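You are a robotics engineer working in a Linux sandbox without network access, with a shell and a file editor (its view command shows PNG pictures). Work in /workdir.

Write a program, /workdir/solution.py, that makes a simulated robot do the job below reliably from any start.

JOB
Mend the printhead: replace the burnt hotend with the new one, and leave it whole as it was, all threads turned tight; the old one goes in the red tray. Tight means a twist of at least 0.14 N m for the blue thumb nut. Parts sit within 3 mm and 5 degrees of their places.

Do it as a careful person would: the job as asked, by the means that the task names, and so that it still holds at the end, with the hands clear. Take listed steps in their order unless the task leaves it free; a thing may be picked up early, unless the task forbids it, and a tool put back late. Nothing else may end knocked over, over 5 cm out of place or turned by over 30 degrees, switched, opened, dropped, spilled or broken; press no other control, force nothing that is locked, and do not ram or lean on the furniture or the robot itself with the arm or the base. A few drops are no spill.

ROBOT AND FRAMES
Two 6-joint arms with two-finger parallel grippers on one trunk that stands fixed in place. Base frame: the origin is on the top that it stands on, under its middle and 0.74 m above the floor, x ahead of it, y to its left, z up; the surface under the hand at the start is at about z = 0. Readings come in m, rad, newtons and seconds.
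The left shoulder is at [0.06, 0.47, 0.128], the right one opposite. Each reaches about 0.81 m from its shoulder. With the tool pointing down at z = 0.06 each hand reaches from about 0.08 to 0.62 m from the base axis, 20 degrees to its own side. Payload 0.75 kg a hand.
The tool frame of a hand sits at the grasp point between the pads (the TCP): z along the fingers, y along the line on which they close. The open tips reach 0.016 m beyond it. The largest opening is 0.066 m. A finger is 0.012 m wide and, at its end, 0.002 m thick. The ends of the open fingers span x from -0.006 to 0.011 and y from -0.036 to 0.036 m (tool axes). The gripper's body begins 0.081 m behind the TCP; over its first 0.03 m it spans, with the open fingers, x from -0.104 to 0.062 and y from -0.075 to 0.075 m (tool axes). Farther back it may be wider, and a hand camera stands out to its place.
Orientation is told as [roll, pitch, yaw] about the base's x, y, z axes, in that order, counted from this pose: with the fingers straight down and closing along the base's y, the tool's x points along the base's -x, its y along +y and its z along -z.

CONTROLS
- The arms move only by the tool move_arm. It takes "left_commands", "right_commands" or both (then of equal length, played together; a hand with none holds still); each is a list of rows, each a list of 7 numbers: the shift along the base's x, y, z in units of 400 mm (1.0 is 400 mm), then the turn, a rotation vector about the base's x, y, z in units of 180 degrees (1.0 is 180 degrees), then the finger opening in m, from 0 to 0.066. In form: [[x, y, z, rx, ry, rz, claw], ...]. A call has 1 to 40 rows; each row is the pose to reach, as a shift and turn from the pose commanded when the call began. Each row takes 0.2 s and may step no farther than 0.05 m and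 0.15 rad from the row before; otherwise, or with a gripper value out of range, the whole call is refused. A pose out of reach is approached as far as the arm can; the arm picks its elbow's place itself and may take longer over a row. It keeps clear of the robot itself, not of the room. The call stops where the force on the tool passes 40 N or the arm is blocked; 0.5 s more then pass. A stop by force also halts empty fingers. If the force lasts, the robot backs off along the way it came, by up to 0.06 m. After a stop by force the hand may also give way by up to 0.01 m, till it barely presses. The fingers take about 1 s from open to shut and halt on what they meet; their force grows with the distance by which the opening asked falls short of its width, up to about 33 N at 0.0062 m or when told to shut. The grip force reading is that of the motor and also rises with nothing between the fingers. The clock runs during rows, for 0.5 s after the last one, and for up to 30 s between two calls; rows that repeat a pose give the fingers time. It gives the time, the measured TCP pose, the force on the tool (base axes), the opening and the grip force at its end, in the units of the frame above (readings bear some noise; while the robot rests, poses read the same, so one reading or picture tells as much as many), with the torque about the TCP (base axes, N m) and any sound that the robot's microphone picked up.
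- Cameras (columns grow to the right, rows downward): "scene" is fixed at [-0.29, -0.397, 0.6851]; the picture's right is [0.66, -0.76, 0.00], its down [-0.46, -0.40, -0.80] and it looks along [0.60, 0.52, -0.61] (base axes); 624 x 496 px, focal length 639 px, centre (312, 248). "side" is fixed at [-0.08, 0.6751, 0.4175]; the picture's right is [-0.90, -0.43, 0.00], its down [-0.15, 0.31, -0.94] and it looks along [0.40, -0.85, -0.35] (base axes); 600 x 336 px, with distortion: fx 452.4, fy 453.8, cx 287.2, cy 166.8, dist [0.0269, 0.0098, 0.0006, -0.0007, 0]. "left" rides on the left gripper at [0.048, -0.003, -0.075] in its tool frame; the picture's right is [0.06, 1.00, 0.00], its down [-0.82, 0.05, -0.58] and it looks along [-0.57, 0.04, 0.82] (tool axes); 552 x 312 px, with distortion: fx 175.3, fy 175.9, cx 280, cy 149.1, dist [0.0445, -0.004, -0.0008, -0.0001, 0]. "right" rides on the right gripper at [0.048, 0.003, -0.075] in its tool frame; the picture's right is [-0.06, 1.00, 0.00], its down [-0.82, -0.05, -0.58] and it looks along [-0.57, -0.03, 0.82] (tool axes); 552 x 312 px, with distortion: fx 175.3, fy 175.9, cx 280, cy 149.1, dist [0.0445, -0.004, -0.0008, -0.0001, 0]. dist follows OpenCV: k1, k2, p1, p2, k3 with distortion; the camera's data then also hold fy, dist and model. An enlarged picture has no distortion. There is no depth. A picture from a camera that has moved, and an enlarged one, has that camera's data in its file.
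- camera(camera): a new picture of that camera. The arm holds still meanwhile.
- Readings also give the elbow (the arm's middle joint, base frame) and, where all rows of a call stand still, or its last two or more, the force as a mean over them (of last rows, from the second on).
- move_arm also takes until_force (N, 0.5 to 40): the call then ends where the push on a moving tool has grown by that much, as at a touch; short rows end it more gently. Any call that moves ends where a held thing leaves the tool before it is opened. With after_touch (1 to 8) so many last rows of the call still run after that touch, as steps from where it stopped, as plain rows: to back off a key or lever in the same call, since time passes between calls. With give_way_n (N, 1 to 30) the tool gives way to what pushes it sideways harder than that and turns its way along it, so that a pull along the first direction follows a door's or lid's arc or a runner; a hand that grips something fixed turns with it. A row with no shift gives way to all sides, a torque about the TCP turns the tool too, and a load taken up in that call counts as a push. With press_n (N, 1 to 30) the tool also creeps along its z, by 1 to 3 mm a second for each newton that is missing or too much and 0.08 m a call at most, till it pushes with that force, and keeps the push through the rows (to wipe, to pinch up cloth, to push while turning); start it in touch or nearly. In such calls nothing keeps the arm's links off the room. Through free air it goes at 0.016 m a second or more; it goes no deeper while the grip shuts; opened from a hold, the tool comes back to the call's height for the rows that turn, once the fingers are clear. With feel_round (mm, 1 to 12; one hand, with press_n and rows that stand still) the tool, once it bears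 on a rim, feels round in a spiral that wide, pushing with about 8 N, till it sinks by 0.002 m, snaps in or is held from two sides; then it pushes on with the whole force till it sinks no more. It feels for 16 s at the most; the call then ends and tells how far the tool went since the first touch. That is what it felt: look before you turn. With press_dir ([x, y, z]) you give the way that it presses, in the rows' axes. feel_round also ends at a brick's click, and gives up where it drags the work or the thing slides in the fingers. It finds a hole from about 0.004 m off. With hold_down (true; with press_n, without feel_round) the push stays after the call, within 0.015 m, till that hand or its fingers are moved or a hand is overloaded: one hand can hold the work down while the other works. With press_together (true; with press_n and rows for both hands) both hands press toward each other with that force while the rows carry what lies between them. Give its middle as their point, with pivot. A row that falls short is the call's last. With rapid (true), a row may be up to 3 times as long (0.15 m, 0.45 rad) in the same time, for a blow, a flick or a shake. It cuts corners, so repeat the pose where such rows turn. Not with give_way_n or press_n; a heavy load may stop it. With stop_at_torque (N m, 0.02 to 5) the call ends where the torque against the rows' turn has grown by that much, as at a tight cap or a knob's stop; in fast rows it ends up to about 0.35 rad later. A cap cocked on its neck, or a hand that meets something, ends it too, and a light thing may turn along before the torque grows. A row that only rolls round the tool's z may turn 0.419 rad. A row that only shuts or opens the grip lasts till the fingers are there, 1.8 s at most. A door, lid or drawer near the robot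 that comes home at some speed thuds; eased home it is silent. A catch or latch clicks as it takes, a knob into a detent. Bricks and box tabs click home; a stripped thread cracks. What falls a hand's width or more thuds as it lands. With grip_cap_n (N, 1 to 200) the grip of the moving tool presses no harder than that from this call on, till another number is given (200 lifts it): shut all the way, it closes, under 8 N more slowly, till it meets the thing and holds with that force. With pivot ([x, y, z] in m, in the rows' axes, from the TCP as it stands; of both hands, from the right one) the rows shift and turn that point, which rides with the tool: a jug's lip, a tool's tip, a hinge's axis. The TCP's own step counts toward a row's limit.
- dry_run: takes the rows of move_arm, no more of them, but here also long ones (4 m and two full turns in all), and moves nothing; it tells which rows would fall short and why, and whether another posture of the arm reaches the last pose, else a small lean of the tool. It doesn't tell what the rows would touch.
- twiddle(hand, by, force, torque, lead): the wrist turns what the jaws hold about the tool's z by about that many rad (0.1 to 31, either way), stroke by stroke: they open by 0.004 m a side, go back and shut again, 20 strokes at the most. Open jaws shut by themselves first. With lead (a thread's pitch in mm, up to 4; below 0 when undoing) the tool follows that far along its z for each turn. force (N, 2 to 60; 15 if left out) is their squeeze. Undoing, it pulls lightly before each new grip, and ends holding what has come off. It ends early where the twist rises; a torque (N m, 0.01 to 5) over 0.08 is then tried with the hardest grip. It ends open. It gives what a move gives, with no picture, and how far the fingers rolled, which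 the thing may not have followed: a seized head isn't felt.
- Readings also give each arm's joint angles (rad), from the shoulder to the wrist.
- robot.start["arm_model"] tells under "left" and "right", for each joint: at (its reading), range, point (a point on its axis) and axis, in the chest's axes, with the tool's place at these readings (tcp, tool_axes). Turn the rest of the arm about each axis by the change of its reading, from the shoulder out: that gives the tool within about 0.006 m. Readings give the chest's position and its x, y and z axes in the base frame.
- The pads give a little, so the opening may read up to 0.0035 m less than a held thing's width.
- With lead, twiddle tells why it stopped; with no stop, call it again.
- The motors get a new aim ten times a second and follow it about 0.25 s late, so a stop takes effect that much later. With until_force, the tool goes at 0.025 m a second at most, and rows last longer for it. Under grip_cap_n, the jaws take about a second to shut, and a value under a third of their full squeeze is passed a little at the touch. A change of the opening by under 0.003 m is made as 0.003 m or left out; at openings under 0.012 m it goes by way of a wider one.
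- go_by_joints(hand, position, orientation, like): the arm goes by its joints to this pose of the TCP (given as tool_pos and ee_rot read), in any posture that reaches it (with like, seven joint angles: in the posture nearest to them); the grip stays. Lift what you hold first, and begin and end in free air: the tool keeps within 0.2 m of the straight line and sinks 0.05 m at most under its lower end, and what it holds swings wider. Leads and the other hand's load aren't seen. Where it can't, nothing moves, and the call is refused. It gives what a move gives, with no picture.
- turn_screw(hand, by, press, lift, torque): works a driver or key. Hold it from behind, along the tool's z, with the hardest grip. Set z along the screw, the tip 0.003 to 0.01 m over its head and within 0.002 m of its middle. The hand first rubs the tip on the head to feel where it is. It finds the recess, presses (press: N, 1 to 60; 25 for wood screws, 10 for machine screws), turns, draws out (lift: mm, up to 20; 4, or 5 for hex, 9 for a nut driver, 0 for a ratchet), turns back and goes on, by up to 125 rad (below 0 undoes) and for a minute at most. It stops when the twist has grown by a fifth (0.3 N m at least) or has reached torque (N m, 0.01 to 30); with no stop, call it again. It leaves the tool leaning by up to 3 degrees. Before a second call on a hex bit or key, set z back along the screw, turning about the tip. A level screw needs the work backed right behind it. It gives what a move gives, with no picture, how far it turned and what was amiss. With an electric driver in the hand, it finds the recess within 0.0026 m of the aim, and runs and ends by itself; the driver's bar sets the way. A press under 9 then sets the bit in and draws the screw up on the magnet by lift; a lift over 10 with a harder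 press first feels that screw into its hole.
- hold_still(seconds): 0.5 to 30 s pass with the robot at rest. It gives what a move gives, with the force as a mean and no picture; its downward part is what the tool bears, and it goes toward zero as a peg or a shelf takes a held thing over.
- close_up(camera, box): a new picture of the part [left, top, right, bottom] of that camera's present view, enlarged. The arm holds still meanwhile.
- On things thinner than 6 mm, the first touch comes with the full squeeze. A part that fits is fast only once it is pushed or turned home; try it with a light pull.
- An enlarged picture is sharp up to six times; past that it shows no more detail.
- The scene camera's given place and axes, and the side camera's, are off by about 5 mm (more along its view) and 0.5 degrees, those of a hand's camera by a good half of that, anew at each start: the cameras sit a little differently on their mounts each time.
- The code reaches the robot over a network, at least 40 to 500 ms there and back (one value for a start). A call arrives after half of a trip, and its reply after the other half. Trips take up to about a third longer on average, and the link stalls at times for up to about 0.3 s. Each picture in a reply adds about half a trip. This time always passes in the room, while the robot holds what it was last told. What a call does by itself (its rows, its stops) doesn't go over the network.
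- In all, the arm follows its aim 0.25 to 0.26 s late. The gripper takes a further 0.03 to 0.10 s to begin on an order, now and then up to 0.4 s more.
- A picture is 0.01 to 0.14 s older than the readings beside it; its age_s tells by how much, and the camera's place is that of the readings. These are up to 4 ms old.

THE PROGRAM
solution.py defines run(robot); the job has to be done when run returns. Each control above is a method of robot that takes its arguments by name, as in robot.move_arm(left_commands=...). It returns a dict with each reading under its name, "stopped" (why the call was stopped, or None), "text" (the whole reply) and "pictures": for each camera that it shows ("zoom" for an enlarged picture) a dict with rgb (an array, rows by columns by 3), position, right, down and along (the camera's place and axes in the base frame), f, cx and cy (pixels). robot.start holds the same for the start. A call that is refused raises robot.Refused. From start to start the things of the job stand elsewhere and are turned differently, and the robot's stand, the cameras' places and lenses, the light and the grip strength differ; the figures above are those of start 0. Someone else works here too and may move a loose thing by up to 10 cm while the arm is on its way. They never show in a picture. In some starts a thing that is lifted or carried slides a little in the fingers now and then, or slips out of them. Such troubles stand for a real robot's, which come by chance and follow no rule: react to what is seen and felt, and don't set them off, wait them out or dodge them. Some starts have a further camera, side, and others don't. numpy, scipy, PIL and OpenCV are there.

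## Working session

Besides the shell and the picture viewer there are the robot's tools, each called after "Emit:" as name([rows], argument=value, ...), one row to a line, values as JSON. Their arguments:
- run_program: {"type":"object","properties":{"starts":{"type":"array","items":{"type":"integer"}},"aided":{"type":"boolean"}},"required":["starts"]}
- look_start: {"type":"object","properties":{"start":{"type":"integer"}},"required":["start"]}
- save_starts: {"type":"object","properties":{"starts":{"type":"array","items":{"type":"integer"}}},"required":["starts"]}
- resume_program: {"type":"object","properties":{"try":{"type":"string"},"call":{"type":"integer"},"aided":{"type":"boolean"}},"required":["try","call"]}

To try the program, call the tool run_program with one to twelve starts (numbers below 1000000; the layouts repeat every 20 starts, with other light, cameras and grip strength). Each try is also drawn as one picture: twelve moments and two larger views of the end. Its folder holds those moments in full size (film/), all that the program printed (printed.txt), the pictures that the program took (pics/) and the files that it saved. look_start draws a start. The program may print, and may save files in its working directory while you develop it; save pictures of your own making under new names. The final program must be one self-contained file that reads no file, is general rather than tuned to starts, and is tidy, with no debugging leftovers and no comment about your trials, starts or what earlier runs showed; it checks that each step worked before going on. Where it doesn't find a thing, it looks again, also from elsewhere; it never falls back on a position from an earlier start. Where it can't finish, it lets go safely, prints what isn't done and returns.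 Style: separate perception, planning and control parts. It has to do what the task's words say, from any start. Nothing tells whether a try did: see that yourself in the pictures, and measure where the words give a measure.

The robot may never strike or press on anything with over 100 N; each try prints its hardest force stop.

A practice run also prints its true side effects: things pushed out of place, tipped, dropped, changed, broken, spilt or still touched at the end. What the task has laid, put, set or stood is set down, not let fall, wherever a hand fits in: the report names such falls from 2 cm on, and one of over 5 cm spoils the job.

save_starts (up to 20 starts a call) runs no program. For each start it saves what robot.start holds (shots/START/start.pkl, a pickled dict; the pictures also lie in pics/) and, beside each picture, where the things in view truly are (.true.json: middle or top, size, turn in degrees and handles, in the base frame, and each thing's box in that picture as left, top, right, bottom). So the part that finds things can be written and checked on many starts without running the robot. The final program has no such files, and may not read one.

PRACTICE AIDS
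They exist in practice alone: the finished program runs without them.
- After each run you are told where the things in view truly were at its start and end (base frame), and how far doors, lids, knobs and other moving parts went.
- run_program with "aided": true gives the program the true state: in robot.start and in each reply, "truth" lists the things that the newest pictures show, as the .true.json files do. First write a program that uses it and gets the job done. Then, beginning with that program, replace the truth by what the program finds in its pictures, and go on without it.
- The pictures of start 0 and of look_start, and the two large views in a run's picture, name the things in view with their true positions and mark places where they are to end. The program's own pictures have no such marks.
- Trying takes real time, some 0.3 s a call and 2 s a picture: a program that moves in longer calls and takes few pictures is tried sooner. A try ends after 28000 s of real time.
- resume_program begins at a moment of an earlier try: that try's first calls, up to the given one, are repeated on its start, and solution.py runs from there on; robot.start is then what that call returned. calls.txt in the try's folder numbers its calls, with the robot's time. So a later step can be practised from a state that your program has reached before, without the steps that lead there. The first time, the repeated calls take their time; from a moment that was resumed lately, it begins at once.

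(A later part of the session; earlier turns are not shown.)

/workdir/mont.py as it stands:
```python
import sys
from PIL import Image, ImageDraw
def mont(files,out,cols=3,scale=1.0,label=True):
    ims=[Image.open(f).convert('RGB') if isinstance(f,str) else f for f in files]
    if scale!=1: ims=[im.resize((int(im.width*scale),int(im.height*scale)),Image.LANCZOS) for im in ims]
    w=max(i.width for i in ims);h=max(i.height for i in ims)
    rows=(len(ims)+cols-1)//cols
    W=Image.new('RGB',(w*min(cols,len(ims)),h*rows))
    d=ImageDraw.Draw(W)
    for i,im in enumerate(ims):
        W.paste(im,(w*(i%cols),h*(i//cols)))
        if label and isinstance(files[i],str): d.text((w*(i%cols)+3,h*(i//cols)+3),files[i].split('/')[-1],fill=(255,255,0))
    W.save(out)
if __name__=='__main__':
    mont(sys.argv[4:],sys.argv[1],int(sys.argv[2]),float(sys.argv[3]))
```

```bash
cd /workdir; cat src/80_*.py
```

```text
# ======================================================================================
# Control, part 2: handling parts
# ======================================================================================

FINE = slack(0.6, 0.8, 1.3)
COARSE = slack(1.5, 1.5, 1.5)
FULL_ROLL = 2.95
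HARDEST_GRIP = 200
TIGHT = 0.14


class Worker:
    """Picks and puts, with a look before and after each contact."""

    def __init__(self, robot):
        self.hands = left, right = Hand(robot, "left"), Hand(robot, "right")
        left.partner, right.partner = right, left
        self.eyes = Eyes(robot, self.hands)
        self.bench = self.planner = None

    def get_ready(self):
        for hand in self.hands:
            hand.jump(hand.chain.forward(hand.parking))
        self.bench = self.eyes.survey()
        self.planner = Planner(self.bench, self.hands, self.eyes.scene_camera[:3, 3])

    def holder(self, part):
        return next((hand for hand in self.hands if hand.held is part), None)

    # ---- knowing where things are

    def park(self, hand):
        parking = hand.chain.forward(hand.parking)
        if np.linalg.norm((hand.tool - parking)[:3, 3]) > 0.04:
            hand.follow(self.planner.route(hand, parking))
        if not hand.aim_known:
            hand.jump(parking)

    def withdraw(self, hand):
        """Parks an empty hand; one with a load only rises over all things."""
        if not hand.held:
            return self.park(hand)
        hand.move(shifted(hand.tool, Z * max(CRUISING_HEIGHT - hand.bottom(hand.tool), 0)), stride=0.008, free=False)
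        if not hand.aim_known:
            hand.jump(hand.tool)

    def take_stock(self, built_in_too=False):
        """With both hands out of the way, makes sure where each part is."""
        bench = self.bench
        for hand in self.hands:
            self.withdraw(hand)
        for part in bench.loose + bench.built_in * built_in_too:
            if not self.eyes.still_there(part):
                bench.remove(part)
        for part in bench.parts:
            if part not in bench.bodies and not self.holder(part):
                self.seek(part)

    def seek(self, part):
        """Looks for a lost part with the scene camera, then from above with each hand's."""
        if part.kind.seats and self.eyes.find_seated(part):
            return
        for _ in range(2):
            if self.eyes.find(part, self.eyes.shoot(self.eyes.scene_view())):
                return
            for hand in self.hands:
                self.park(hand)
        for hand in self.hands:
            for lookout in self.planner.lookouts(hand) if not hand.held else ():
                self.travel(hand, lookout)
                self.eyes.look(hand)
                if self.eyes.find(part, self.eyes.shoot(self.eyes.hand_view(hand))):
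                    return self.park(hand)
        raise Trouble(f"the {part.name} is not in sight")

    # ---- moving by sight

    def travel(self, hand, target):
        self.park(hand.partner)
        if not hand.calibrated:
            self.calibrate(hand)
        hand.follow(self.planner.route(hand, target))

    def calibrate(self, hand):
        """Learns the hand's camera and its joints' offsets from high over the board."""
        opening, hand.opening = hand.opening, 0.045
        over = self.bench.stand.position + hand.outward * 0.13 + [0.03, 0, 0.16]
        hand.follow(self.planner.route(hand, pose(over, FINGERS_DOWN)))
        self.eyes.calibrate(hand)
        self.eyes.look(hand)
        hand.opening = opening

    def align(self, hand, target, looks=3):
        """Looks at the held part and steers in turn, till a look finds the hand at target()."""
        for _ in range(looks):
            self.eyes.look(hand, hand.held)
            if np.all(np.abs(step_between(hand.tool, target())) < 1.3 * FINE):
                return
            hand.steer(target(), FINE)

    # ---- taking

    def reach_for(self, hand, part, tool, opening):
        """Brings the open fingers round a part; tool is their pose for it as it is now believed."""
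        planned, pads = part.pose, carry(tool, PADS)
        leeway = BUILT_IN if part in self.bench.built_in else LEANING

        def over(height):
            swivelled = turned_about(tool, pads, Z * step_between(planned, part.pose)[5])
            return shifted(swivelled, carry(part.pose @ inverse(planned), pads) - pads + Z * height)

        hand.opening = opening
        self.travel(hand, over(0.045))
        self.eyes.look(hand, part, leeway)
        hand.move(over(0.035), over(0.005), stride=0.008)
        self.eyes.look(hand, part, leeway)
        hand.steer(over(0), COARSE)

    def grip(self, hand, part, width, force=None):
        opening = hand.opening
        hand.shut(force or part.kind.squeeze)
        if abs(hand.width - width + 1 * MM) > 2.5 * MM:
            hand.open(opening)
            raise Trouble(f"the fingers did not close on the {part.name}")

    def lift(self, hand, part):
        """Takes up a gripped part and sees how it sits in the fingers."""
        height = part.kind.entries[0] + 0.015 if part in self.bench.built_in else 0.02
        hand.take(part)
        self.bench.remove(part)
        hand.move(shifted(hand.tool, Z * height), stride=0.006, free=False)
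        self.eyes.look(hand, part)

    def pick(self, part, places, pitches=PITCHES, grace=0):
        """Takes a part up in a way that suits one of the places; tells the hand, if there is a way."""
        plan = self.planner.transfer(part, part.pose, places, pitches, grace=grace)
        if plan.hand:
            self.reach_for(plan.hand, part, plan.tool, plan.opening)
            self.grip(plan.hand, part, plan.width)
            self.lift(plan.hand, part)
        return plan.hand

    def fetch(self, part, places, pitches=PITCHES):
        """Gets a part into a hand so that it can go to one of places(); lays it anew if need be."""
        for _ in range(5):
            hand = self.holder(part) or self.pick(part, places(), pitches)
            if hand and self.planner.place_for_load(hand, places()) is not None:
                return hand
            self.lay_anew(part, places())
            self.take_stock()
        raise Trouble(f"the {part.name} can't be taken in a way that suits")

    def lay_anew(self, part, goals):
        """Puts a part on the board in the handiest way that can be reached from how it is now."""
        for rest in part.kind.rests:
            places = self.planner.stopovers(part, rest, goals)
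            hand = self.holder(part) or self.pick(part, places) or self.pick(part, places, grace=1)
            if hand and self.planner.place_for_load(hand, places) is not None:
                return self.set_down(hand, self.bench.board, places)
        raise Trouble(f"neither hand can move the {part.name}")

    # ---- putting

    def bring_over(self, hand, base, places, height):
        """Carries the held part to that height over the best of the places; tells the way down."""
        part = hand.held
        frame = self.planner.place_for_load(hand, places)
        if frame is None:
            raise Trouble(f"the {part.name} can't be put down as it is held")
        seat, grasp = inverse(base.pose) @ frame, hand.grasp

        def aim(rise):
            if np.any(np.abs(step_between(grasp, hand.grasp)) > slack(5, 10)):
                raise Trouble(f"the {part.name} slid in the fingers")
            return shifted(base.pose @ seat @ inverse(hand.grasp), Z * rise)

        def over(rise):
            twist = step_between(base.pose @ seat, part.pose)[5] if part.stands_round(frame) else 0
            return turned_about(aim(rise), (base.pose @ seat)[:3, 3], Z * twist)

        self.travel(hand, aim(height + 0.022))
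        self.eyes.look(hand, part)
        hand.move(over(height + 0.012), over(height), stride=0.006)
        return over

    def release(self, hand, group):
        """Opens the fingers and takes them away upward."""
        group.append(hand.held)
        hand.open(opening_for(hand.width))
        hand.move(shifted(hand.tool, Z * 0.035), stride=0.008)

    def set_down(self, hand, base, places):
        part = hand.held
        over = self.bring_over(hand, base, places, 0.03)
        if base in self.bench.loose and not self.eyes.still_there(base):
            raise Trouble(f"the {base.name} is not where it was expected")
        for height, stride in ((0.006, 0.006), (-0.002, 0.002)):
            hand.move(over(height), stride=stride, free=height > 0)
            with contextlib.suppress(Trouble):
                self.eyes.look(hand, part)
        self.release(hand, self.bench.loose)
        with contextlib.suppress(Trouble):
            self.eyes.look(hand, part, LEANING)

    def put_aside(self, part):
        def places():
            return self.planner.free_places(part, [turn(Z * yaw) for yaw in YAWS[:6:3]])

        if part in self.bench.nuts and part in self.bench.built_in:
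            self.unscrew(part)
        self.set_down(self.fetch(part, places), self.bench.board, places())

    def scrap(self, part):
        def places():
            return self.planner.tray_places(part)

        self.set_down(self.fetch(part, places), self.bench.tray, places())

    def ease_past(self, hand, over, entry):
        """Lowers the held part past a rim; if it catches, circles it on the rim under a light push."""
        part = hand.held
        for _ in range(3):
            hand.move(over(entry + 3 * MM), stride=0.003, free=False)
            self.align(hand, lambda: over(entry + 3 * MM))
            for radius in np.array([0, 1.2, 2, 3]) * MM:
                pushed = over(entry - 5 * MM)
                circle = [shifted(pushed, turn(Z * angle) @ X * radius) for angle in YAWS[::2].tolist() * 2 if radius]
                hand.move(*circle, pushed, stride=0.004 if radius else 0.002, free=False)
                self.eyes.look(hand, part)
                if self.bench.rise(part) < entry - 2.5 * MM:
                    return
        raise Trouble(f"the {part.name} catches on its way in")

    def build_in(self, part):
        def seats():
            return [(0, seat) for seat in self.bench.seats(part)]

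        hand = self.fetch(part, seats)
        over = self.bring_over(hand, self.bench.stand, seats(), part.kind.entries[0] + 0.012)
        self.eyes.look(hand, part)
        for entry in part.kind.entries:
            self.ease_past(hand, over, entry)
        hand.move(over(-3 * MM), stride=0.002, free=False)
        self.eyes.look(hand, part)
        if self.bench.rise(part) > SEATED:
            raise Trouble(f"the {part.name} does not go home")
        self.release(hand, self.bench.built_in)
        self.eyes.look(hand, part, BUILT_IN)

    # ---- the thumb nuts

    def centre_on(self, hand, nut):
        """Sets the open fingers round a nut on its stud, whatever the wrist's roll."""
        self.eyes.look(hand, nut, BUILT_IN)
        tool = pose(nut.position, self.bench.stand.pose[:3, :3]) @ inverse(hold_at(NUT_GRIP, 0))
        hand.steer(turned_about(tool, nut.position, Z * step_between(tool, hand.tool)[5]), slack(1, 1, 1.3))

    def reach_for_nut(self, nut, roll):
        """Brings the better placed hand round a nut on its stud, with the wrist at that roll."""
        frame = pose(nut.position, self.bench.stand.pose[:3, :3])
        hand, tool = self.planner.transfer(nut, frame, [(0, frame)], [0])[1:3]
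        if hand is None:
            raise Trouble("neither hand reaches the thumb nut")
        twist = 0.9 * roll - hand.roll_sign * hand.chain.posture(tool)[5]
        self.reach_for(hand, nut, turned_about(tool, nut.position, Z * twist), opening_for(NUT_GRIP.width))
        hand.roll_to(roll)
        return hand

    def unscrew(self, nut):
        """Turns a nut off its stud, stroke by stroke, and takes it up."""
        hand = self.reach_for_nut(nut, -FULL_ROLL)
        for _ in range(14):
            self.centre_on(hand, nut)
            height = self.bench.rise(nut)
            self.grip(hand, nut, NUT_GRIP.width)
            hand.roll_to(FULL_ROLL)
            if height > 5 * MM and self.comes_off(hand, nut):
                return self.lift(hand, nut)
            hand.open(opening_for(NUT_GRIP.width))
            hand.roll_to(-FULL_ROLL)
        raise Trouble("the thumb nut does not come off")

    def comes_off(self, hand, nut):
        """Pulls lightly at a gripped nut, and sees whether it follows."""
        self.eyes.look(hand, nut, BUILT_IN)
        before, start = self.bench.rise(nut), hand.tool
        hand.move(shifted(start, Z * 4 * MM), free=False)
        self.eyes.look(hand, nut, BUILT_IN)
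        if self.bench.rise(nut) > before + 1.2 * MM:
            return True
        hand.move(start, free=False)
        return False

    def start_thread(self, nut):
        """Sets a nut on a free stud and turns it till it withstands a pull; tells the hand."""
        def seats():
            return [(0, seat) for seat in self.bench.seats(nut)]

        hand = self.fetch(nut, seats, [0])
        above = nut.kind.entries[0] + 3 * MM
        over = self.bring_over(hand, self.bench.stand, seats(), above + 0.006)
        for _ in range(5):
            hand.roll_to(FULL_ROLL)
            self.eyes.look(hand, nut)
            hand.move(over(above), stride=0.003)
            self.align(hand, lambda: over(above))
            hand.move(over(above - 7 * MM), stride=0.002, free=False)
            self.eyes.look(hand, nut)
            hand.roll_to(-FULL_ROLL)
            if not self.comes_off(hand, nut):
                hand.open(opening_for(NUT_GRIP.width))
                self.bench.built_in.append(nut)
                return hand
            hand.move(over(above + 0.006), free=False)
        raise Trouble("the thumb nut does not take its thread")

    def screw_on(self, nut):
        """Runs a nut down its stud, till two strokes in a row have found it tight."""
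        hand = self.reach_for_nut(nut, FULL_ROLL) if nut in self.bench.built_in else self.start_thread(nut)
        tight_strokes = 0
        for _ in range(15):
            hand.roll_to(FULL_ROLL)
            self.centre_on(hand, nut)
            near_seat = self.bench.rise(nut) < 1.4 * MM
            self.grip(hand, nut, NUT_GRIP.width, HARDEST_GRIP if near_seat else nut.kind.squeeze)
            twist = self.wind(hand, 0.12 if tight_strokes else 0.25 if near_seat else 1.5)
            hand.open(opening_for(NUT_GRIP.width))
            tight_strokes = tight_strokes + 1 if near_seat and twist > 1.1 * TIGHT else 0
            if tight_strokes == 2:
                return self.bench.tight.append(nut)
        raise Trouble("the thumb nut does not get tight")

    @staticmethod
    def wind(hand, step):
        """One clockwise stroke in steps, till the twist is ample or the fingers slip; tells the twist."""
        twists = [0]
        for roll in np.linspace(FULL_ROLL, -FULL_ROLL, round(2 * FULL_ROLL / step) + 1)[1:]:
            hand.roll_to(roll)
            twists.append(hand.twist)
            if twists[-1] > 1.6 * TIGHT or min(twists[-1 - round(0.5 / step):]) > 0.75 * TIGHT:
                break
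        return max(twists)

    # ---- getting out of trouble

    def back_off(self, hand):
        """Takes a hand up and away, with its load if it still has one."""
        if hand.held and hand.width < 8 * MM:
            hand.held = None
        if not hand.held and hand.opening == 0:
            hand.open(opening_for(hand.width))
        self.withdraw(hand)
        if hand.held:
            self.eyes.look(hand, hand.held)

    def recover(self):
        for hand in self.hands:
            self.back_off(hand)
        self.eyes.resurvey()
        self.take_stock(built_in_too=True)

    def let_go(self):
        """Sets down what is held, where that can still be done, and takes the hands away."""
        for hand in self.hands:
            with contextlib.suppress(Trouble):
                if hand.held:
                    self.lay_anew(hand.held, [])
            with contextlib.suppress(Trouble):
                self.back_off(hand)
```

```bash
cd /workdir; cat dev/h.py; cat dev/cp.py; cat dev/t24.py; cat dev/t25.py; cat dev/t17.py; ls runs/028_start12 | head -30; ls runs/028_start12/pics | head -20; ls runs/028_start12/pics | wc -l
```

```text
import sys,pickle,time,os,zlib; sys.path.insert(0,'/workdir/dev'); sys.path.insert(0,'/workdir')
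import job; from job import *
from PIL import Image
np.set_printoptions(precision=1,suppress=True,linewidth=170)
CUR=None
def current(): return CUR
class Tap:
    def __init__(s,robot,start=None,n=0):
        global CUR; CUR=s
        s.r=robot; s.start=start or robot.start; s.Refused=robot.Refused; s.log=[]; s.pics=[]; s.n=n; s.truth={}; s.clock=0; s.note(robot.start)
    def __reduce__(s): return (current,())
    def note(s,r):
        if r.get('truth'):
            s.lasttruth=r['truth']
            for t in r['truth']: s.truth[t['name']]=t
        s.clock=r.get('clock',s.clock)
    def __getattr__(s,n):
        f=getattr(s.r,n)
        def g(**k):
            s.n+=1; r=f(**k); s.note(r)
            s.pics=s.pics[-2:]+[{k:{**v,'rgb':cv2.imencode('.png',v['rgb'])[1]} for k,v in r['pictures'].items()}] if r.get('pictures') else s.pics
            if r.get('sound'): log('SOUND',r['sound'])
            s.log.append((s.n,n,k,{a:b for a,b in r.items() if a!='pictures'})); return r
        return g
    def save(s): pickle.dump(s.log,open('log.pkl','wb')); pickle.dump(s.start,open('start.pkl','wb'))
    def checkpoint(s,name,state):
        pickle.dump((s.start,s.n,pickle.dumps(state)),open(f'cp_{name}.pkl','wb'))
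def restore(robot,path):
    start,n,blob=pickle.load(open(path,'rb')); t=Tap(robot,start,n); return t,pickle.loads(blob)
def log(*a):
    with open('log.txt','a') as f: print(f'{CUR.n:4d} {CUR.clock:5.0f}',*a,file=f)
def drawn(fit,p,gamma=0.7):
    im=np.clip((p.rgb/255.)**gamma*255,0,255).astype(np.uint8)
    for o in fit.outlines:
        if o.picture is p:
            gaps,_=o.misfit(); uv,_=p.project(o.view.pose,o.points())
            for q,g in zip(uv,o.on_edge()): cv2.circle(im,(int(round(q[0])),int(round(q[1]))),1,(0,255,0) if g else (255,0,255),-1)
    return im
def sheet(fit,path):
    ims=[drawn(fit,p) for v in fit.views for p in v.pictures]
    ims=[cv2.resize(i,(i.shape[1]*312//i.shape[0],312),interpolation=cv2.INTER_AREA) for i in ims]
    Image.fromarray(np.hstack(ims)).save(path,quality=88)
def err(a,b):
    s=step_between(a,b); return f'{s[:3]/MM} {s[3:]/DEG}'
def rel(bench,T):
    R=inverse(bench.stand.pose)@T; return f'{R[:3,3]/MM} z{R[:3,2]*57.3}'
def true_rel(name,near=None):
    P=np.array(CUR.start_stand) if 'start_stand' in CUR.__dict__ else None
    ts=[t for t in getattr(CUR,'__dict__').get('lasttruth',[]) if name.split()[-1] in t['name'] and name.split()[0] in t['name']]
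    st=CUR.truth.get('printhead')
    if not ts or not st: return ''
    c=[(np.array(t['centre'])-[*st['centre'][:2],0.012])/MM for t in ts]
    k=int(np.argmin([np.linalg.norm(x-near) for x in c]))
    return f"T{c[k].round().astype(int)} y{ts[k]['yaw']:.0f} t{ts[k]['tilt']:.0f}"
_look=Eyes.look; _run=Fit.run; LAST=[None]
def frun(self,r):
    if len(self.bodies)>2: LAST[0]=self
    return _run(self,r)
Fit.run=frun
def look(self,hand,part=None,leeway=IN_HAND):
    before=hand.tool; t0=time.process_time(); LAST[0]=None; CUR.pics=[]
    blob=pickle.dumps((self.bench,self.hands,self.scene_camera,hand,part,leeway)) if 'runs' in os.getcwd() else None
    try: _look(self,hand,part,leeway)
    finally:
        if blob: os.makedirs('looks',exist_ok=True); pickle.dump((zlib.compress(blob),CUR.pics,CUR.lasttruth if 'lasttruth' in CUR.__dict__ else None),open(f'looks/{CUR.n:04d}.pkl','wb'))
        f=LAST[0]; b=self.bench; p=part
        if f:
            sheet(f,f'm{CUR.n:04d}.jpg')
            msg=f'look {hand.side[0]} bench {f.support([b.board,b.stand],f.views[0])} corr {np.linalg.norm((hand.tool-before)[:3,3])/MM:.1f}'
            if p: msg+=f' | {p.name} {[f.support([p],v) for v in f.views]} at {rel(b,p.pose)} {true_rel(p.name,(p.position-b.stand.position)/MM)} tool {carry(inverse(hand.tool),p.position)/MM}'
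            log(msg,f'w{hand.width/MM:.1f} cpu {time.process_time()-t0:.1f}')
Eyes.look=look
def traced(cls,name,show=lambda *a,**k:''):
    f=getattr(cls,name)
    def g(self,*a,**k):
        t0=time.process_time(); r=f(self,*a,**k); log(f'<{name}>',show(r,*a),f'cpu {time.process_time()-t0:.1f}'); return r
    setattr(cls,name,g)
def tool_text(T): return f'lean {angle_between(T[:3,2],-Z)/DEG:.0f} wrist az {np.degrees(np.arctan2(-T[1,2],-T[0,2])):.0f} cam {"up" if T[2,0]>0 else "down"}'
if 'runs' in os.getcwd():
    traced(Eyes,'find',lambda r,p,v:f'{p.name} {v.name} {r} {p.position/MM} {p.axis*57.3}')
    traced(Eyes,'find_seated',lambda r,p:f'{p.name} {r}')
    _st=Eyes.still_there
    def st(self,p):
        r=_st(self,p)
        if not r: log('<gone>',p.name)
        return r
    Eyes.still_there=st
    _pick=Worker.reach_for
    def rf(self,hand,part,tool,opening): log('<reach>',hand.side,part.name,tool_text(tool),f'open {opening/MM:.0f}'); return _pick(self,hand,part,tool,opening)
    Worker.reach_for=rf
    _wind=Worker.wind
    def wd(hand,step):
        n=CUR.n; r=_wind(hand,step); s=hand.side
        log('<wind>',step,f'fr {np.mean(hand.idle_torques):.2f}',' '.join(f"{x[3][s+'_torque'][2]*100:.0f}" for x in CUR.log if x[0]>n),f'-> {r:.2f}'); return r
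    Worker.wind=staticmethod(wd)
    for _n in ('put_aside','scrap','build_in','screw_on'):
        def mk(_n,f=getattr(Worker,_n)):
            def g(self,part):
                CUR.checkpoint(f'{CUR.n}',self); log('==',_n,part.name); return f(self,part)
            return g
        setattr(Worker,_n,mk(_n))
    _ti=Trouble.__init__
    def ti(self,*a): log('TROUBLE',*a); _ti(self,*a)
    Trouble.__init__=ti
def whole(robot,cp=None,most=None):
    """the job, from its start or from a checkpoint"""
    if most: job.MOST_TROUBLES=most
    if robot.start['clock']>0:
        import glob
        mine=lambda r:(round(r['clock'],1),tuple(np.round(r['left_tool_pos'],3)),tuple(np.round(r['right_tool_pos'],3)))
        for f in sorted(glob.glob('/workdir/runs/*/log.pkl'))[::-1]:
            d=os.path.dirname(f); ns={int(c.split('cp_')[-1][:-4]) for c in glob.glob(d+'/cp_[0-9]*.pkl')}
            hits=[x[0] for x in (pickle.load(open(f,'rb')) if ns else []) if x[0] in ns and 'clock' in x[3] and abs(x[3]['clock']-robot.start['clock'])<0.6 and np.allclose(x[3]['left_tool_pos'],robot.start['left_tool_pos'],atol=.002) and np.allclose(x[3]['right_tool_pos'],robot.start['right_tool_pos'],atol=.002)]
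            if hits: cp=f'{d}/cp_{hits[0]}.pkl'; break
        assert cp,'no checkpoint'
    if cp is None: traced(Worker,'recover'); return job.run(Tap(robot))
    t,w=restore(robot,cp); first=[True]; _rec=Worker.recover
    def rec(self):
        if first: return first.pop()
        log('== recover'); _rec(self)
    Worker.recover=rec; job.Worker=lambda r:w
    b=w.bench; b.board.solids,b.stand.solids=BOARD,STAND
    for p,k in zip(b.parts,(TRAY,COVER,NEW_HOTEND,BURNT_HOTEND,NUT,NUT)): p.kind,p.solids=k,k.solids
    job.run(t)
def guarded(main):
    def run(robot):
        import traceback
        try: main(robot)
        except Exception: log(traceback.format_exc()); print(traceback.format_exc()[-300:])
        finally: CUR.save()
    return run
from h import *
class Dummy:
    Refused=Exception
    def __init__(s,start): s.start=start
def get(path):
    import replay
    start=pickle.load(open(path,'rb'))[0]; t,w=restore(Dummy(start),path); replay.refresh(w.bench); return w,w.bench,w.planner
from cp import *
import glob
def last(run): return sorted(glob.glob(f'../runs/{run}/cp_*.pkl'),key=lambda f:int(f.split('_')[-1][:-4]))[-1]
if __name__=='__main__':
  for run in ('028_start4','028_start5'):
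    w,b,P=get(last(run)); print(run,[(p.name[:3],rel(b,p.pose)[:22]) for p in b.loose], b.cover.radius)
    pl=P.free_places(b.cover,[turn(Z*y) for y in YAWS[:6:3]]); print([(round(c,1),rel(b,f)[:22]) for c,f in pl])
    print(P.transfer(b.cover,b.cover.pose,pl)[:2],P.transfer(b.cover,b.cover.pose,[(0,b.cover.pose)])[:2])
  w,b,P=get(last('028_start3')); print([(p.name[:3],rel(b,p.pose)) for p in b.loose])
  print(P.transfer(b.new,b.new.pose,[(0,b.new.pose)])[:2],P.transfer(b.new,b.new.pose,[(0,b.new.pose)],grace=1)[:2])
  pl=P.stopovers(b.new,LYING,[(0,s) for s in b.seats(b.new)]); print([(round(c,1),rel(b,f)[:22]) for c,f in pl][::4])
from cp import *
import json,glob
from t24 import last
def pic(run,n):
    f=glob.glob(f'../runs/{run}/pics/{n:03d}_*.png')[0]; d=json.load(open(f[:-4]+'.json')); d['rgb']=np.array(Image.open(f).convert('RGB')); return Picture(d)
if __name__=='__main__':
  out=[]
  for run,n,cp in (('028_start7',301,None),('028_start12',305,None),('028_start13',296,None)):
    cps=sorted(glob.glob(f'../runs/{run}/cp_*.pkl'),key=lambda f:int(f.split('_')[-1][:-4])); 
    cp=[c for c in cps if int(c.split('_')[-1][:-4])<n][-1]
    w,b,P=get(cp); b.remove(b.burnt); v=w.eyes.scene_view(); v.pictures=[pic(run,n)]
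    ev=Evidence(v,b.bodies); uv,_=v.pictures[0].project(v.pose,b.tray.position); x,y=uv.astype(int); x=min(x,560); y=min(y,430)
    im=v.pictures[0].rgb[y-60:y+60,x-60:x+60]
    g=[np.clip(ev.gain[PAINT[p]][(y-60)//2:(y-60)//2+60,(x-60)//2:(x-60)//2+60]*200+100,0,255).astype(np.uint8) for p in ('burnt','black')]
    out.append(np.hstack([cv2.resize(i if i.ndim==3 else np.dstack([i]*3),(300,300),interpolation=cv2.INTER_NEAREST) for i in (im,*g)]))
    print(im[50:70:3,60].tolist())
  Image.fromarray(np.vstack(out)).save('../view/a.png')
from t13 import *
import t13
def move(w,part,pl,pitches=PITCHES,tag=''):
    P,b=w.planner,w.bench; t=time.time(); T=P.transfer(part,part.pose,pl,pitches)
    if T.hand is None: return None
    H=T.hand; H.joints=H.parking.copy(); H.width=T.opening
    P.route(H,shifted(T.tool,Z*.045)); H.joints=H.chain.posture(T.tool); H.take(part); b.remove(part); H.width=T.width
    S=Stance(0,P.place_for_load(H,pl))
    if S.frame is None: H.held=None; return f'{tag} NOSTANCE'
    c=S.frame@inverse(H.grasp); P.route(H,shifted(c,Z*.03)); H.joints=H.parking.copy(); H.held=None; part.pose=S.frame; b.loose.append(part)
    f=lambda T: tool_text(T).replace('lean ','').replace(' wrist az ','@').replace(' cam ','').replace('down','d').replace('up','u')
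    return f'{tag}{H.side[0]} {T.cost:.1f} {f(T.tool)}>{f(c)} o{T.opening/MM:.0f}/{T.width/MM:.0f} {time.time()-t:.0f}s'
for n in map(int,sys.argv[1:]):
  for t13.YAW0 in (-90,90):
    w=bench(n); b,P=w.bench,w.planner; out=[]
    try:
        for nut in b.nuts: r=move(w,nut,P.free_places(nut,[UPRIGHT]),[0]); out+=[r] if r is None else []
        r=move(w,b.cover,P.free_places(b.cover,[UPRIGHT,turn(Z*90*DEG)]),tag='C:'); out+=[r]*(t13.YAW0<0 and (n%4==0 or r is None))
        r=move(w,b.burnt,P.tray_places(b.burnt),tag='B:'); out+=[r]*(t13.YAW0<0 and (n%4==0 or r is None))
        goal=[(0,s) for s in b.seats(b.new)]
        r=move(w,b.new,goal,tag='N:')
        if r is None:
            t=time.time(); pl=P.stopovers(b.new,LYING,goal); out.append(f'stop {time.time()-t:.0f}s'); out.append(move(w,b.new,pl,tag='S:')); r=move(w,b.new,goal,tag='N:')
        out.append(r)
    except Trouble as e: out.append(str(e))
    print(n,t13.YAW0,' | '.join(map(str,out)),flush=True)
calls.txt
cp_112.pkl
cp_223.pkl
cp_263.pkl
cp_425.pkl
cp_585.pkl
cp_629.pkl
cp_673.pkl
cp_716.pkl
cp_760.pkl
cp_8.pkl
cp_803.pkl
cp_847.pkl
film
film.png
log.pkl
log.txt
looks
m0011.jpg
m0015.jpg
m0019.jpg
m0025.jpg
m0035.jpg
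m0042.jpg
m0053.jpg
m0060.jpg
m0070.jpg
m0077.jpg
m0082.jpg
m0086.jpg
000_left.json
000_left.png
000_right.json
000_right.png
000_scene.json
000_scene.png
000_side.json
000_side.png
003_scene.json
003_scene.png
004_zoom.json
004_zoom.png
005_scene.json
005_scene.png
006_zoom.json
006_zoom.png
007_scene.json
007_scene.png
008_zoom.json
008_zoom.png
1240
```

```bash
cd /workdir; sed -n 1,12p runs/028_start12/calls.txt | cut -c1-200; grep -n -E "==|TROUBLE|<find|<gone>" runs/028_start12/log.txt | head -60 | cut -c1-200; cat runs/028_start12/pics/005_scene.json
```

```text
1 1.9 s go_by_joints
2 3.8 s go_by_joints
3 4.0 s camera
4 7.9 s close_up
5 8.3 s camera
6 9.1 s close_up
7 9.6 s camera
8 10.3 s close_up
9 15.5 s move_arm
10 15.8 s close_up
11 16.1 s camera
12 20.8 s move_arm
1:   6     4 <find> tray scene True [ 274.3 -183.3   12. ] [-0.   0.  57.3] cpu 0.7
2:   6     4 <find_seated> new hotend False cpu 0.0
3:   8     4 <find> new hotend scene True [149.7 193.8  10.9] [-57.    5.4   0. ] cpu 0.5
4:   8     4 == put_aside thumb nut
23: 112   157 == put_aside thumb nut
44: 223   307 == put_aside fan cover
53: 263   360 == scrap burnt hotend
61: 296   415 TROUBLE the burnt hotend is not where it was expected
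63: 303   422 <gone> burnt hotend
64: 304   422 <find_seated> burnt hotend False cpu 0.1
65: 309   422 <find> burnt hotend scene False [ 275.4 -181.8   28.2] [  0.4 -57.3   1.2] cpu 1.5
66: 314   422 <find> burnt hotend scene False [ 275.4 -181.8   28.2] [  0.4 -57.3   1.2] cpu 1.4
68: 319   436 <find> burnt hotend left False [ 275.4 -181.8   28.2] [  0.4 -57.3   1.2] cpu 0.8
70: 324   442 <find> burnt hotend left False [ 275.4 -181.8   28.2] [  0.4 -57.3   1.2] cpu 0.6
72: 329   447 <find> burnt hotend left False [ 275.4 -181.8   28.2] [  0.4 -57.3   1.2] cpu 0.4
74: 336   459 <find> burnt hotend right False [ 275.4 -181.8   28.2] [  0.4 -57.3   1.2] cpu 0.9
76: 342   465 <find> burnt hotend right False [ 275.4 -181.8   28.2] [  0.4 -57.3   1.2] cpu 0.8
78: 348   470 <find> burnt hotend right False [ 275.4 -181.8   28.2] [  0.4 -57.3   1.2] cpu 0.8
79: 348   470 TROUBLE the burnt hotend is not in sight
80: 357   477 <find_seated> burnt hotend False cpu 0.1
81: 362   477 <find> burnt hotend scene False [ 275.4 -181.8   28.2] [  0.4 -57.3   1.2] cpu 1.4
82: 367   477 <find> burnt hotend scene False [ 275.4 -181.8   28.2] [  0.4 -57.3   1.2] cpu 1.3
84: 372   490 <find> burnt hotend left False [ 275.4 -181.8   28.2] [  0.4 -57.3   1.2] cpu 0.5
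86: 376   496 <find> burnt hotend left False [ 275.4 -181.8   28.2] [  0.4 -57.3   1.2] cpu 0.5
88: 381   501 <find> burnt hotend left False [ 275.4 -181.8   28.2] [  0.4 -57.3   1.2] cpu 0.5
90: 386   512 <find> burnt hotend right True [ 274.5 -180.9   26.9] [  0.  -57.3  -0. ] cpu 0.5
92: 393   519 <gone> burnt hotend
93: 394   519 <find_seated> burnt hotend False cpu 0.1
94: 399   519 <find> burnt hotend scene False [ 274.5 -180.9   26.9] [  0.  -57.3  -0. ] cpu 1.2
95: 404   519 <find> burnt hotend scene False [ 274.5 -180.9   26.9] [  0.  -57.3  -0. ] cpu 1.3
97: 409   532 <find> burnt hotend left False [ 274.5 -180.9   26.9] [  0.  -57.3  -0. ] cpu 0.7
99: 414   538 <find> burnt hotend left False [ 274.5 -180.9   26.9] [  0.  -57.3  -0. ] cpu 0.7
101: 419   543 <find> burnt hotend left False [ 274.5 -180.9   26.9] [  0.  -57.3  -0. ] cpu 0.4
103: 424   555 <find> burnt hotend right True [ 275.  -180.9   26.9] [ -0.2 -57.3  -0. ] cpu 0.6
104: 425   561 == build_in new hotend
113: 463   620 <gone> burnt hotend
114: 465   620 <find_seated> burnt hotend False cpu 0.1
115: 470   620 <find> burnt hotend scene False [ 275.  -180.9   26.9] [ -0.2 -57.3  -0. ] cpu 1.3
116: 475   620 <find> burnt hotend scene False [ 275.  -180.9   26.9] [ -0.2 -57.3  -0. ] cpu 1.2
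118: 480   633 <find> burnt hotend left True [-95.8 124.   10.9] [-53.6  20.3   0. ] cpu 0.7
134: 569   731 <gone> burnt hotend
135: 569   731 <find_seated> burnt hotend False cpu 0.0
136: 574   731 <find> burnt hotend scene False [-95.8 124.   10.9] [-53.6  20.3   0. ] cpu 1.1
137: 579   731 <find> burnt hotend scene False [-95.8 124.   10.9] [-53.6  20.3   0. ] cpu 1.0
139: 584   743 <find> burnt hotend left True [-91.5 121.3  10.9] [-55.  16.   0.] cpu 0.7
140: 585   750 == scrap burnt hotend
141: 585   750 TROUBLE neither hand can move the burnt hotend
142: 592   750 <gone> burnt hotend
143: 593   750 <find_seated> burnt hotend False cpu 0.0
144: 598   750 <find> burnt hotend scene False [-91.5 121.3  10.9] [-55.  16.   0.] cpu 1.0
145: 603   750 <find> burnt hotend scene False [-91.5 121.3  10.9] [-55.  16.   0.] cpu 0.9
147: 608   781 <find> burnt hotend left True [-91.4 124.6  10.9] [-54.6  17.3   0. ] cpu 0.7
149: 614   788 <gone> burnt hotend
150: 614   788 <find_seated> burnt hotend False cpu 0.0
151: 619   788 <find> burnt hotend scene False [-91.4 124.6  10.9] [-54.6  17.3   0. ] cpu 1.2
152: 624   788 <find> burnt hotend scene False [-91.4 124.6  10.9] [-54.6  17.3   0. ] cpu 1.1
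154: 628   800 <find> burnt hotend left True [-96.1 124.2  10.9] [-54.1  18.9   0. ] cpu 0.6
155: 629   807 == scrap burnt hotend
156: 629   807 TROUBLE neither hand can move the burnt hotend
157: 636   807 <gone> burnt hotend
{"position": [-0.1394, -0.4168, 0.8191], "right": [0.7754, -0.6314, 0.0], "down": [-0.4823, -0.5923, -0.6453], "along": [0.4075, 0.5004, -0.7639], "f": 575.8, "cx": 312.0, "cy": 248.0, "age_s": 0.026}
```

```bash
cd /workdir; for s in 1 19 13 7; do echo "--- $s"; grep -E "==|TROUBLE|<find|<gone>|SOUND" runs/028_start$s/log.txt | cut -c1-150; done
```

```text
--- 1
   6     4 <find> tray scene True [ 277.5 -135.8   12. ] [ 0.  -0.  57.3] cpu 0.6
   6     4 <find_seated> new hotend False cpu 0.0
   8     4 <find> new hotend scene True [279.8 -44.7  22.9] [50.4 27.2 -0. ] cpu 0.8
   8     4 == put_aside thumb nut
 124   167 == put_aside thumb nut
 227   305 == put_aside fan cover
 266   364 == scrap burnt hotend
 311   426 == build_in new hotend
 425   558 == build_in fan cover
 482   624 == screw_on thumb nut
 530   668 TROUBLE the thumb nut slid in the fingers
 546   676 == screw_on thumb nut
 587   714 TROUBLE the arm stopped: stopped in row 2 (left hand): the held thing left the tool; the commanded pose is now the measured one
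 600   726 <find_seated> thumb nut True cpu 0.2
 603   726 == screw_on thumb nut
 693   834 == screw_on thumb nut
--- 19
   6     4 <find> tray scene True [ 217.8 -145.8   12. ] [ 0.   0.  57.3] cpu 0.6
   6     4 <find_seated> new hotend False cpu 0.0
   8     4 <find> new hotend scene True [102.4 106.8  10.9] [-33.3  46.6   0. ] cpu 0.7
   8     4 == put_aside thumb nut
 119   148 == put_aside thumb nut
 224   277 == put_aside fan cover
 262   326 == scrap burnt hotend
 306   386 == build_in new hotend
 415   507 == build_in fan cover
 468   559 == screw_on thumb nut
 533   616 TROUBLE the thumb nut is not where it was expected
 542   621 <gone> thumb nut
 544   621 <find_seated> thumb nut False cpu 0.1
 546   621 <find> thumb nut scene True [215.9 100.3  78.7] [-0.   0.  57.3] cpu 0.7
 550   621 == screw_on thumb nut
 718   836 == screw_on thumb nut
 853   984 TROUBLE the arm stopped: stopped in row 4 (left hand): the held thing left the tool; the commanded pose is now the measured one
 868   997 == screw_on thumb nut
--- 13
   6     4 <find> tray scene True [ 224.5 -184.5   12. ] [-0.  -0.  57.3] cpu 0.6
   6     4 <find_seated> new hotend False cpu 0.0
   8     4 <find> new hotend scene True [ 35.1 242.1  10.9] [-11.  -56.2  -0. ] cpu 0.6
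   8     4 == put_aside thumb nut
 106   163 == put_aside thumb nut
 212   323 == put_aside fan cover
 253   387 == scrap burnt hotend
 287   449 TROUBLE the burnt hotend is not where it was expected
 294   459 <gone> burnt hotend
 295   459 <find_seated> burnt hotend False cpu 0.1
 299   459 <find> burnt hotend scene False [ 225.3 -184.2   26.7] [57.3 -0.   0. ] cpu 1.0
 303   459 <find> burnt hotend scene False [ 225.3 -184.2   26.7] [57.3 -0.   0. ] cpu 0.9
 308   473 <find> burnt hotend left True [-180.4  112.7   10.9] [-57.2   3.5   0. ] cpu 0.8
 309   481 == scrap burnt hotend
 309   481 TROUBLE neither hand can move the burnt hotend
 317   481 <gone> burnt hotend
 318   481 <find_seated> burnt hotend False cpu 0.1
 322   481 <find> burnt hotend scene False [-180.4  112.7   10.9] [-57.2   3.5   0. ] cpu 0.9
 326   481 <find> burnt hotend scene False [-180.4  112.7   10.9] [-57.2   3.5   0. ] cpu 0.9
 331   515 <find> burnt hotend left True [-180.1  112.2   10.9] [-57.2   3.9   0. ] cpu 0.7
 338   523 <gone> burnt hotend
 339   523 <find_seated> burnt hotend False cpu 0.1
 343   523 <find> burnt hotend scene False [-180.1  112.2   10.9] [-57.2   3.9   0. ] cpu 0.9
 347   523 <find> burnt hotend scene False [-180.1  112.2   10.9] [-57.2   3.9   0. ] cpu 0.9
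 352   537 <find> burnt hotend left False [-180.1  112.2   10.9] [-57.2   3.9   0. ] cpu 0.7
 358   543 <find> burnt hotend left False [-180.1  112.2   10.9] [-57.2   3.9   0. ] cpu 0.7
 364   549 <find> burnt hotend left False [-180.1  112.2   10.9] [-57.2   3.9   0. ] cpu 0.7
 369   562 <find> burnt hotend right True [ 224.  -178.7   26.9] [57.3 -0.1  0. ] cpu 0.4
 370   570 == build_in new hotend
 375   590 TROUBLE the arm stopped: out of reach
 385   595 <gone> burnt hotend
 386   595 <find_seated> burnt hotend False cpu 0.1
 390   595 <find> burnt hotend scene False [ 224.  -178.7   26.9] [57.3 -0.1  0. ] cpu 1.0
 394   595 <find> burnt hotend scene False [ 224.  -178.7   26.9] [57.3 -0.1  0. ] cpu 0.9
 399   610 <find> burnt hotend left True [-157.5  111.6   10.9] [-54.   19.1   0. ] cpu 0.7
 406   619 <gone> burnt hotend
 407   619 <find_seated> burnt hotend False cpu 0.1
 411   619 <find> burnt hotend scene False [-157.5  111.6   10.9] [-54.   19.1   0. ] cpu 0.9
 415   619 <find> burnt hotend scene False [-157.5  111.6   10.9] [-54.   19.1   0. ] cpu 0.8
 420   632 <find> burnt hotend left True [-142.2  119.5   10.9] [-54.6  17.3   0. ] cpu 0.6
 421   640 == scrap burnt hotend
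 421   640 TROUBLE neither hand can move the burnt hotend
 429   640 <gone> burnt hotend
 430   640 <find_seated> burnt hotend False cpu 0.1
 434   640 <find> burnt hotend scene False [-142.2  119.5   10.9] [-54.6  17.3   0. ] cpu 0.9
 438   640 <find> burnt hotend scene False [-142.2  119.5   10.9] [-54.6  17.3   0. ] cpu 0.8
 443   672 <find> burnt hotend left True [-145.   123.3   10.9] [-53.1  21.5   0. ] cpu 0.6
 450   679 <gone> burnt hotend
 451   679 <find_seated> burnt hotend False cpu 0.1
 455   679 <find> burnt hotend scene False [-145.   123.3   10.9] [-53.1  21.5   0. ] cpu 0.8
 459   679 <find> burnt hotend scene False [-145.   123.3   10.9] [-53.1  21.5   0. ] cpu 0.9
 463   693 <find> burnt hotend left True [-142.   123.6   10.9] [-54.   19.2   0. ] cpu 0.7
 464   700 == scrap burnt hotend
 464   700 TROUBLE neither hand can move the burnt hotend
 472   700 <gone> burnt hotend
 473   700 <find_seated> burnt hotend False cpu 0.1
 477   700 <find> burnt hotend scene False [-142.   123.6   10.9] [-54.   19.2   0. ] cpu 1.0
 481   700 <find> burnt hotend scene False [-142.   123.6   10.9] [-54.   19.2   0. ] cpu 1.0
 486   733 <find> burnt hotend left True [-143.5  121.    10.9] [-53.9  19.3   0. ] cpu 0.7
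 493   740 <gone> burnt hotend
 494   740 <find_seated> burnt hotend False cpu 0.1
 498   740 <find> burnt hotend scene False [-143.5  121.    10.9] [-53.9  19.3   0. ] cpu 0.9
 502   740 <find> burnt hotend scene False [-143.5  121.    10.9] [-53.9  19.3   0. ] cpu 0.9
 506   755 <find> burnt hotend left True [-137.9  122.    10.9] [-54.5  17.5   0. ] cpu 0.6
 507   762 == scrap burnt hotend
 507   762 TROUBLE neither hand can move the burnt hotend
 515   762 <gone> burnt hotend
 516   762 <find_seated> burnt hotend False cpu 0.1
 520   762 <find> burnt hotend scene False [-137.9  122.    10.9] [-54.5  17.5   0. ] cpu 0.9
 524   762 <find> burnt hotend scene False [-137.9  122.    10.9] [-54.5  17.5   0. ] cpu 0.9
 529   794 <find> burnt hotend left True [-140.6  122.3   10.9] [-54.6  17.3   0. ] cpu 0.6
 536   801 <gone> burnt hotend
 537   801 <find_seated> burnt hotend False cpu 0.1
 541   801 <find> burnt hotend scene False [-140.6  122.3   10.9] [-54.6  17.3   0. ] cpu 0.9
 545   801 <find> burnt hotend scene False [-140.6  122.3   10.9] [-54.6  17.3   0. ] cpu 0.8
 550   815 <find> burnt hotend left True [-139.2  121.    10.9] [-54.7  17.2   0. ] cpu 0.7
 551   822 == scrap burnt hotend
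 551   822 TROUBLE neither hand can move the burnt hotend
 559   822 <gone> burnt hotend
 560   822 <find_seated> burnt hotend False cpu 0.1
 564   822 <find> burnt hotend scene False [-139.2  121.    10.9] [-54.7  17.2   0. ] cpu 0.9
 568   822 <find> burnt hotend scene False [-139.2  121.    10.9] [-54.7  17.2   0. ] cpu 0.9
 573   854 <find> burnt hotend left True [-145.2  118.5   10.9] [-53.9  19.4   0. ] cpu 0.7
 580   862 <gone> burnt hotend
 581   862 <find_seated> burnt hotend False cpu 0.1
 585   862 <find> burnt hotend scene False [-145.2  118.5   10.9] [-53.9  19.4   0. ] cpu 0.8
 589   862 <find> burnt hotend scene False [-145.2  118.5   10.9] [-53.9  19.4   0. ] cpu 0.9
 594   876 <find> burnt hotend left True [-145.1  117.1   10.9] [-54.   19.2   0. ] cpu 0.7
 595   883 == scrap burnt hotend
 595   883 TROUBLE neither hand can move the burnt hotend
 603   883 <gone> burnt hotend
 604   883 <find_seated> burnt hotend False cpu 0.1
 608   883 <find> burnt hotend scene False [-145.1  117.1   10.9] [-54.   19.2   0. ] cpu 0.9
 612   883 <find> burnt hotend scene False [-145.1  117.1   10.9] [-54.   19.2   0. ] cpu 0.9
 617   915 <find> burnt hotend left True [-141.8  124.5   10.9] [-54.5  17.6   0. ] cpu 0.7
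 624   922 <gone> burnt hotend
 625   922 <find_seated> burnt hotend False cpu 0.1
 629   922 <find> burnt hotend scene False [-141.8  124.5   10.9] [-54.5  17.6   0. ] cpu 0.9
 633   922 <find> burnt hotend scene False [-141.8  124.5   10.9] [-54.5  17.6   0. ] cpu 0.8
 637   936 <find> burnt hotend left True [-147.4  121.1   10.9] [-53.3  21.1   0. ] cpu 0.7
 638   943 == scrap burnt hotend
 638   943 TROUBLE neither hand can move the burnt hotend
--- 7
   6     4 <find> tray scene True [ 214.  -133.7   12. ] [ 0.  -0.  57.3] cpu 0.4
   6     4 <find_seated> new hotend False cpu 0.0
   8     4 <find> new hotend scene True [213.  -44.2  22.9] [-43.5  37.3   0. ] cpu 0.7
   8     4 == put_aside thumb nut
 116   161 == put_aside thumb nut
 214   288 == put_aside fan cover
 254   340 == scrap burnt hotend
 292   391 TROUBLE the burnt hotend is not where it was expected
 299   399 <gone> burnt hotend
 300   399 <find_seated> burnt hotend False cpu 0.1
 305   399 <find> burnt hotend scene False [ 214.6 -133.7   26.4] [ 28.7 -49.6  -0.4] cpu 1.1
 310   399 <find> burnt hotend scene False [ 214.6 -133.7   26.4] [ 28.7 -49.6  -0.4] cpu 1.0
 316   409 <find> burnt hotend left False [ 214.6 -133.7   26.4] [ 28.7 -49.6  -0.4] cpu 1.1
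 323   414 <find> burnt hotend left False [ 214.6 -133.7   26.4] [ 28.7 -49.6  -0.4] cpu 1.1
 328   419 <find> burnt hotend left False [ 214.6 -133.7   26.4] [ 28.7 -49.6  -0.4] cpu 0.7
 335   431 <find> burnt hotend right False [ 214.6 -133.7   26.4] [ 28.7 -49.6  -0.4] cpu 0.7
 342   436 <find> burnt hotend right False [ 214.6 -133.7   26.4] [ 28.7 -49.6  -0.4] cpu 0.9
 348   440 <find> burnt hotend right False [ 214.6 -133.7   26.4] [ 28.7 -49.6  -0.4] cpu 0.8
 348   440 TROUBLE the burnt hotend is not in sight
 357   447 <find_seated> burnt hotend False cpu 0.1
 362   447 <find> burnt hotend scene False [ 214.6 -133.7   26.4] [ 28.7 -49.6  -0.4] cpu 1.1
 365   447 <find> burnt hotend scene True [ 219.9 -129.7   26.9] [ 27.9 -50.   -0. ] cpu 0.9
 371   447 == build_in new hotend
 515   601 == build_in fan cover
 565   650 == screw_on thumb nut
 730   822 == screw_on thumb nut
```

```bash
cd /workdir; for s in 7 12 13; do ls runs/028_start$s/pics | grep png | grep -E "^(28[5-9]|29|30[0-9]|31[0-5])" | tr '\n' ' '; echo; done; sed -n 284,312p runs/028_start12/calls.txt | tr '\n' ';'
```

```text
285_zoom.png 286_zoom.png 288_zoom.png 289_right.png 292_right.png 293_zoom.png 294_zoom.png 296_right.png 297_zoom.png 298_zoom.png 303_right.png 304_zoom.png 305_zoom.png 309_right.png 310_zoom.png 311_zoom.png 313_zoom.png 315_right.png 
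285_left.png 286_zoom.png 287_zoom.png 290_left.png 291_zoom.png 292_zoom.png 294_zoom.png 295_zoom.png 296_zoom.png 298_zoom.png 299_zoom.png 301_right.png 302_zoom.png 303_zoom.png 306_right.png 307_zoom.png 308_zoom.png 312_right.png 313_zoom.png 314_zoom.png 
287_zoom.png 288_zoom.png 289_zoom.png 290_zoom.png 291_zoom.png 293_right.png 294_zoom.png 296_zoom.png 298_right.png 299_zoom.png 300_zoom.png 304_right.png 305_zoom.png 306_zoom.png 310_right.png 311_zoom.png 312_zoom.png 314_zoom.png 
284 403.3 s move_arm;285 403.5 s camera;286 403.9 s close_up;287 404.2 s close_up;288 406.9 s move_arm;289 407.1 s camera;290 407.4 s close_up;291 407.8 s close_up;292 413.0 s move_arm;293 414.9 s move_arm;294 415.1 s camera;295 415.4 s close_up;296 415.7 s close_up;297 422.3 s move_arm;298 422.5 s close_up;299 422.9 s close_up;300 423.2 s close_up;301 423.6 s close_up;302 423.9 s close_up;303 424.2 s close_up;304 424.6 s close_up;305 425.0 s camera;306 426.5 s close_up;307 426.9 s close_up;308 427.3 s close_up;309 427.7 s close_up;310 428.1 s camera;311 429.4 s close_up;312 429.9 s close_up;
```

```bash
cd /workdir; for s in 7 12 13; do ls runs/028_start$s/pics | grep "scene.png" | tr '\n' ' '; echo; done
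```

```text
000_scene.png 003_scene.png 005_scene.png 007_scene.png 336_scene.png 341_scene.png 386_scene.png 394_scene.png 399_scene.png 
000_scene.png 003_scene.png 005_scene.png 007_scene.png 344_scene.png 349_scene.png 390_scene.png 398_scene.png 403_scene.png 436_scene.png 441_scene.png 510_scene.png 515_scene.png 616_scene.png 621_scene.png 632_scene.png 640_scene.png 645_scene.png 661_scene.png 666_scene.png 676_scene.png 684_scene.png 689_scene.png 704_scene.png 709_scene.png 720_scene.png 728_scene.png 733_scene.png 748_scene.png 753_scene.png 763_scene.png 771_scene.png 776_scene.png 791_scene.png 796_scene.png 807_scene.png 815_scene.png 820_scene.png 835_scene.png 840_scene.png 850_scene.png 858_scene.png 863_scene.png 879_scene.png 884_scene.png 
000_scene.png 003_scene.png 005_scene.png 007_scene.png 337_scene.png 341_scene.png 351_scene.png 360_scene.png 364_scene.png 381_scene.png 385_scene.png 421_scene.png 430_scene.png 434_scene.png 451_scene.png 455_scene.png 465_scene.png 474_scene.png 478_scene.png 495_scene.png 499_scene.png 508_scene.png 517_scene.png 521_scene.png 538_scene.png 542_scene.png 551_scene.png 560_scene.png 564_scene.png 581_scene.png 585_scene.png 595_scene.png 604_scene.png 608_scene.png 625_scene.png 629_scene.png 639_scene.png 648_scene.png 652_scene.png 669_scene.png 673_scene.png 
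```

```bash
cd /workdir/dev; sed -i "s/for run,n,cp in (('028_start7',301,None),('028_start12',305,None),('028_start13',296,None)):/for run,n,cp in (('028_start7',336,None),('028_start12',344,None),('028_start13',337,None)):/; s/<n\]\[-1\]/<n-40][-1]/" t25.py; python3 t25.py; cd ..; python3 mont.py view/b.png 3 1 runs/028_start7/pics/33[457]_zoom.png runs/028_start12/pics/34[235]_zoom.png runs/028_start13/pics/33[458]_zoom.png 2>&1 | tail -1
```

```text
[[103, 71, 53], [53, 31, 23], [41, 20, 15], [71, 21, 16], [116, 37, 34], [145, 48, 43], [159, 49, 45]]
[[104, 81, 69], [71, 57, 49], [60, 45, 36], [58, 41, 34], [51, 22, 18], [125, 65, 65], [145, 67, 68]]
[[86, 62, 49], [67, 40, 29], [50, 25, 19], [44, 11, 8], [76, 32, 31], [100, 40, 39], [126, 48, 45]]
```

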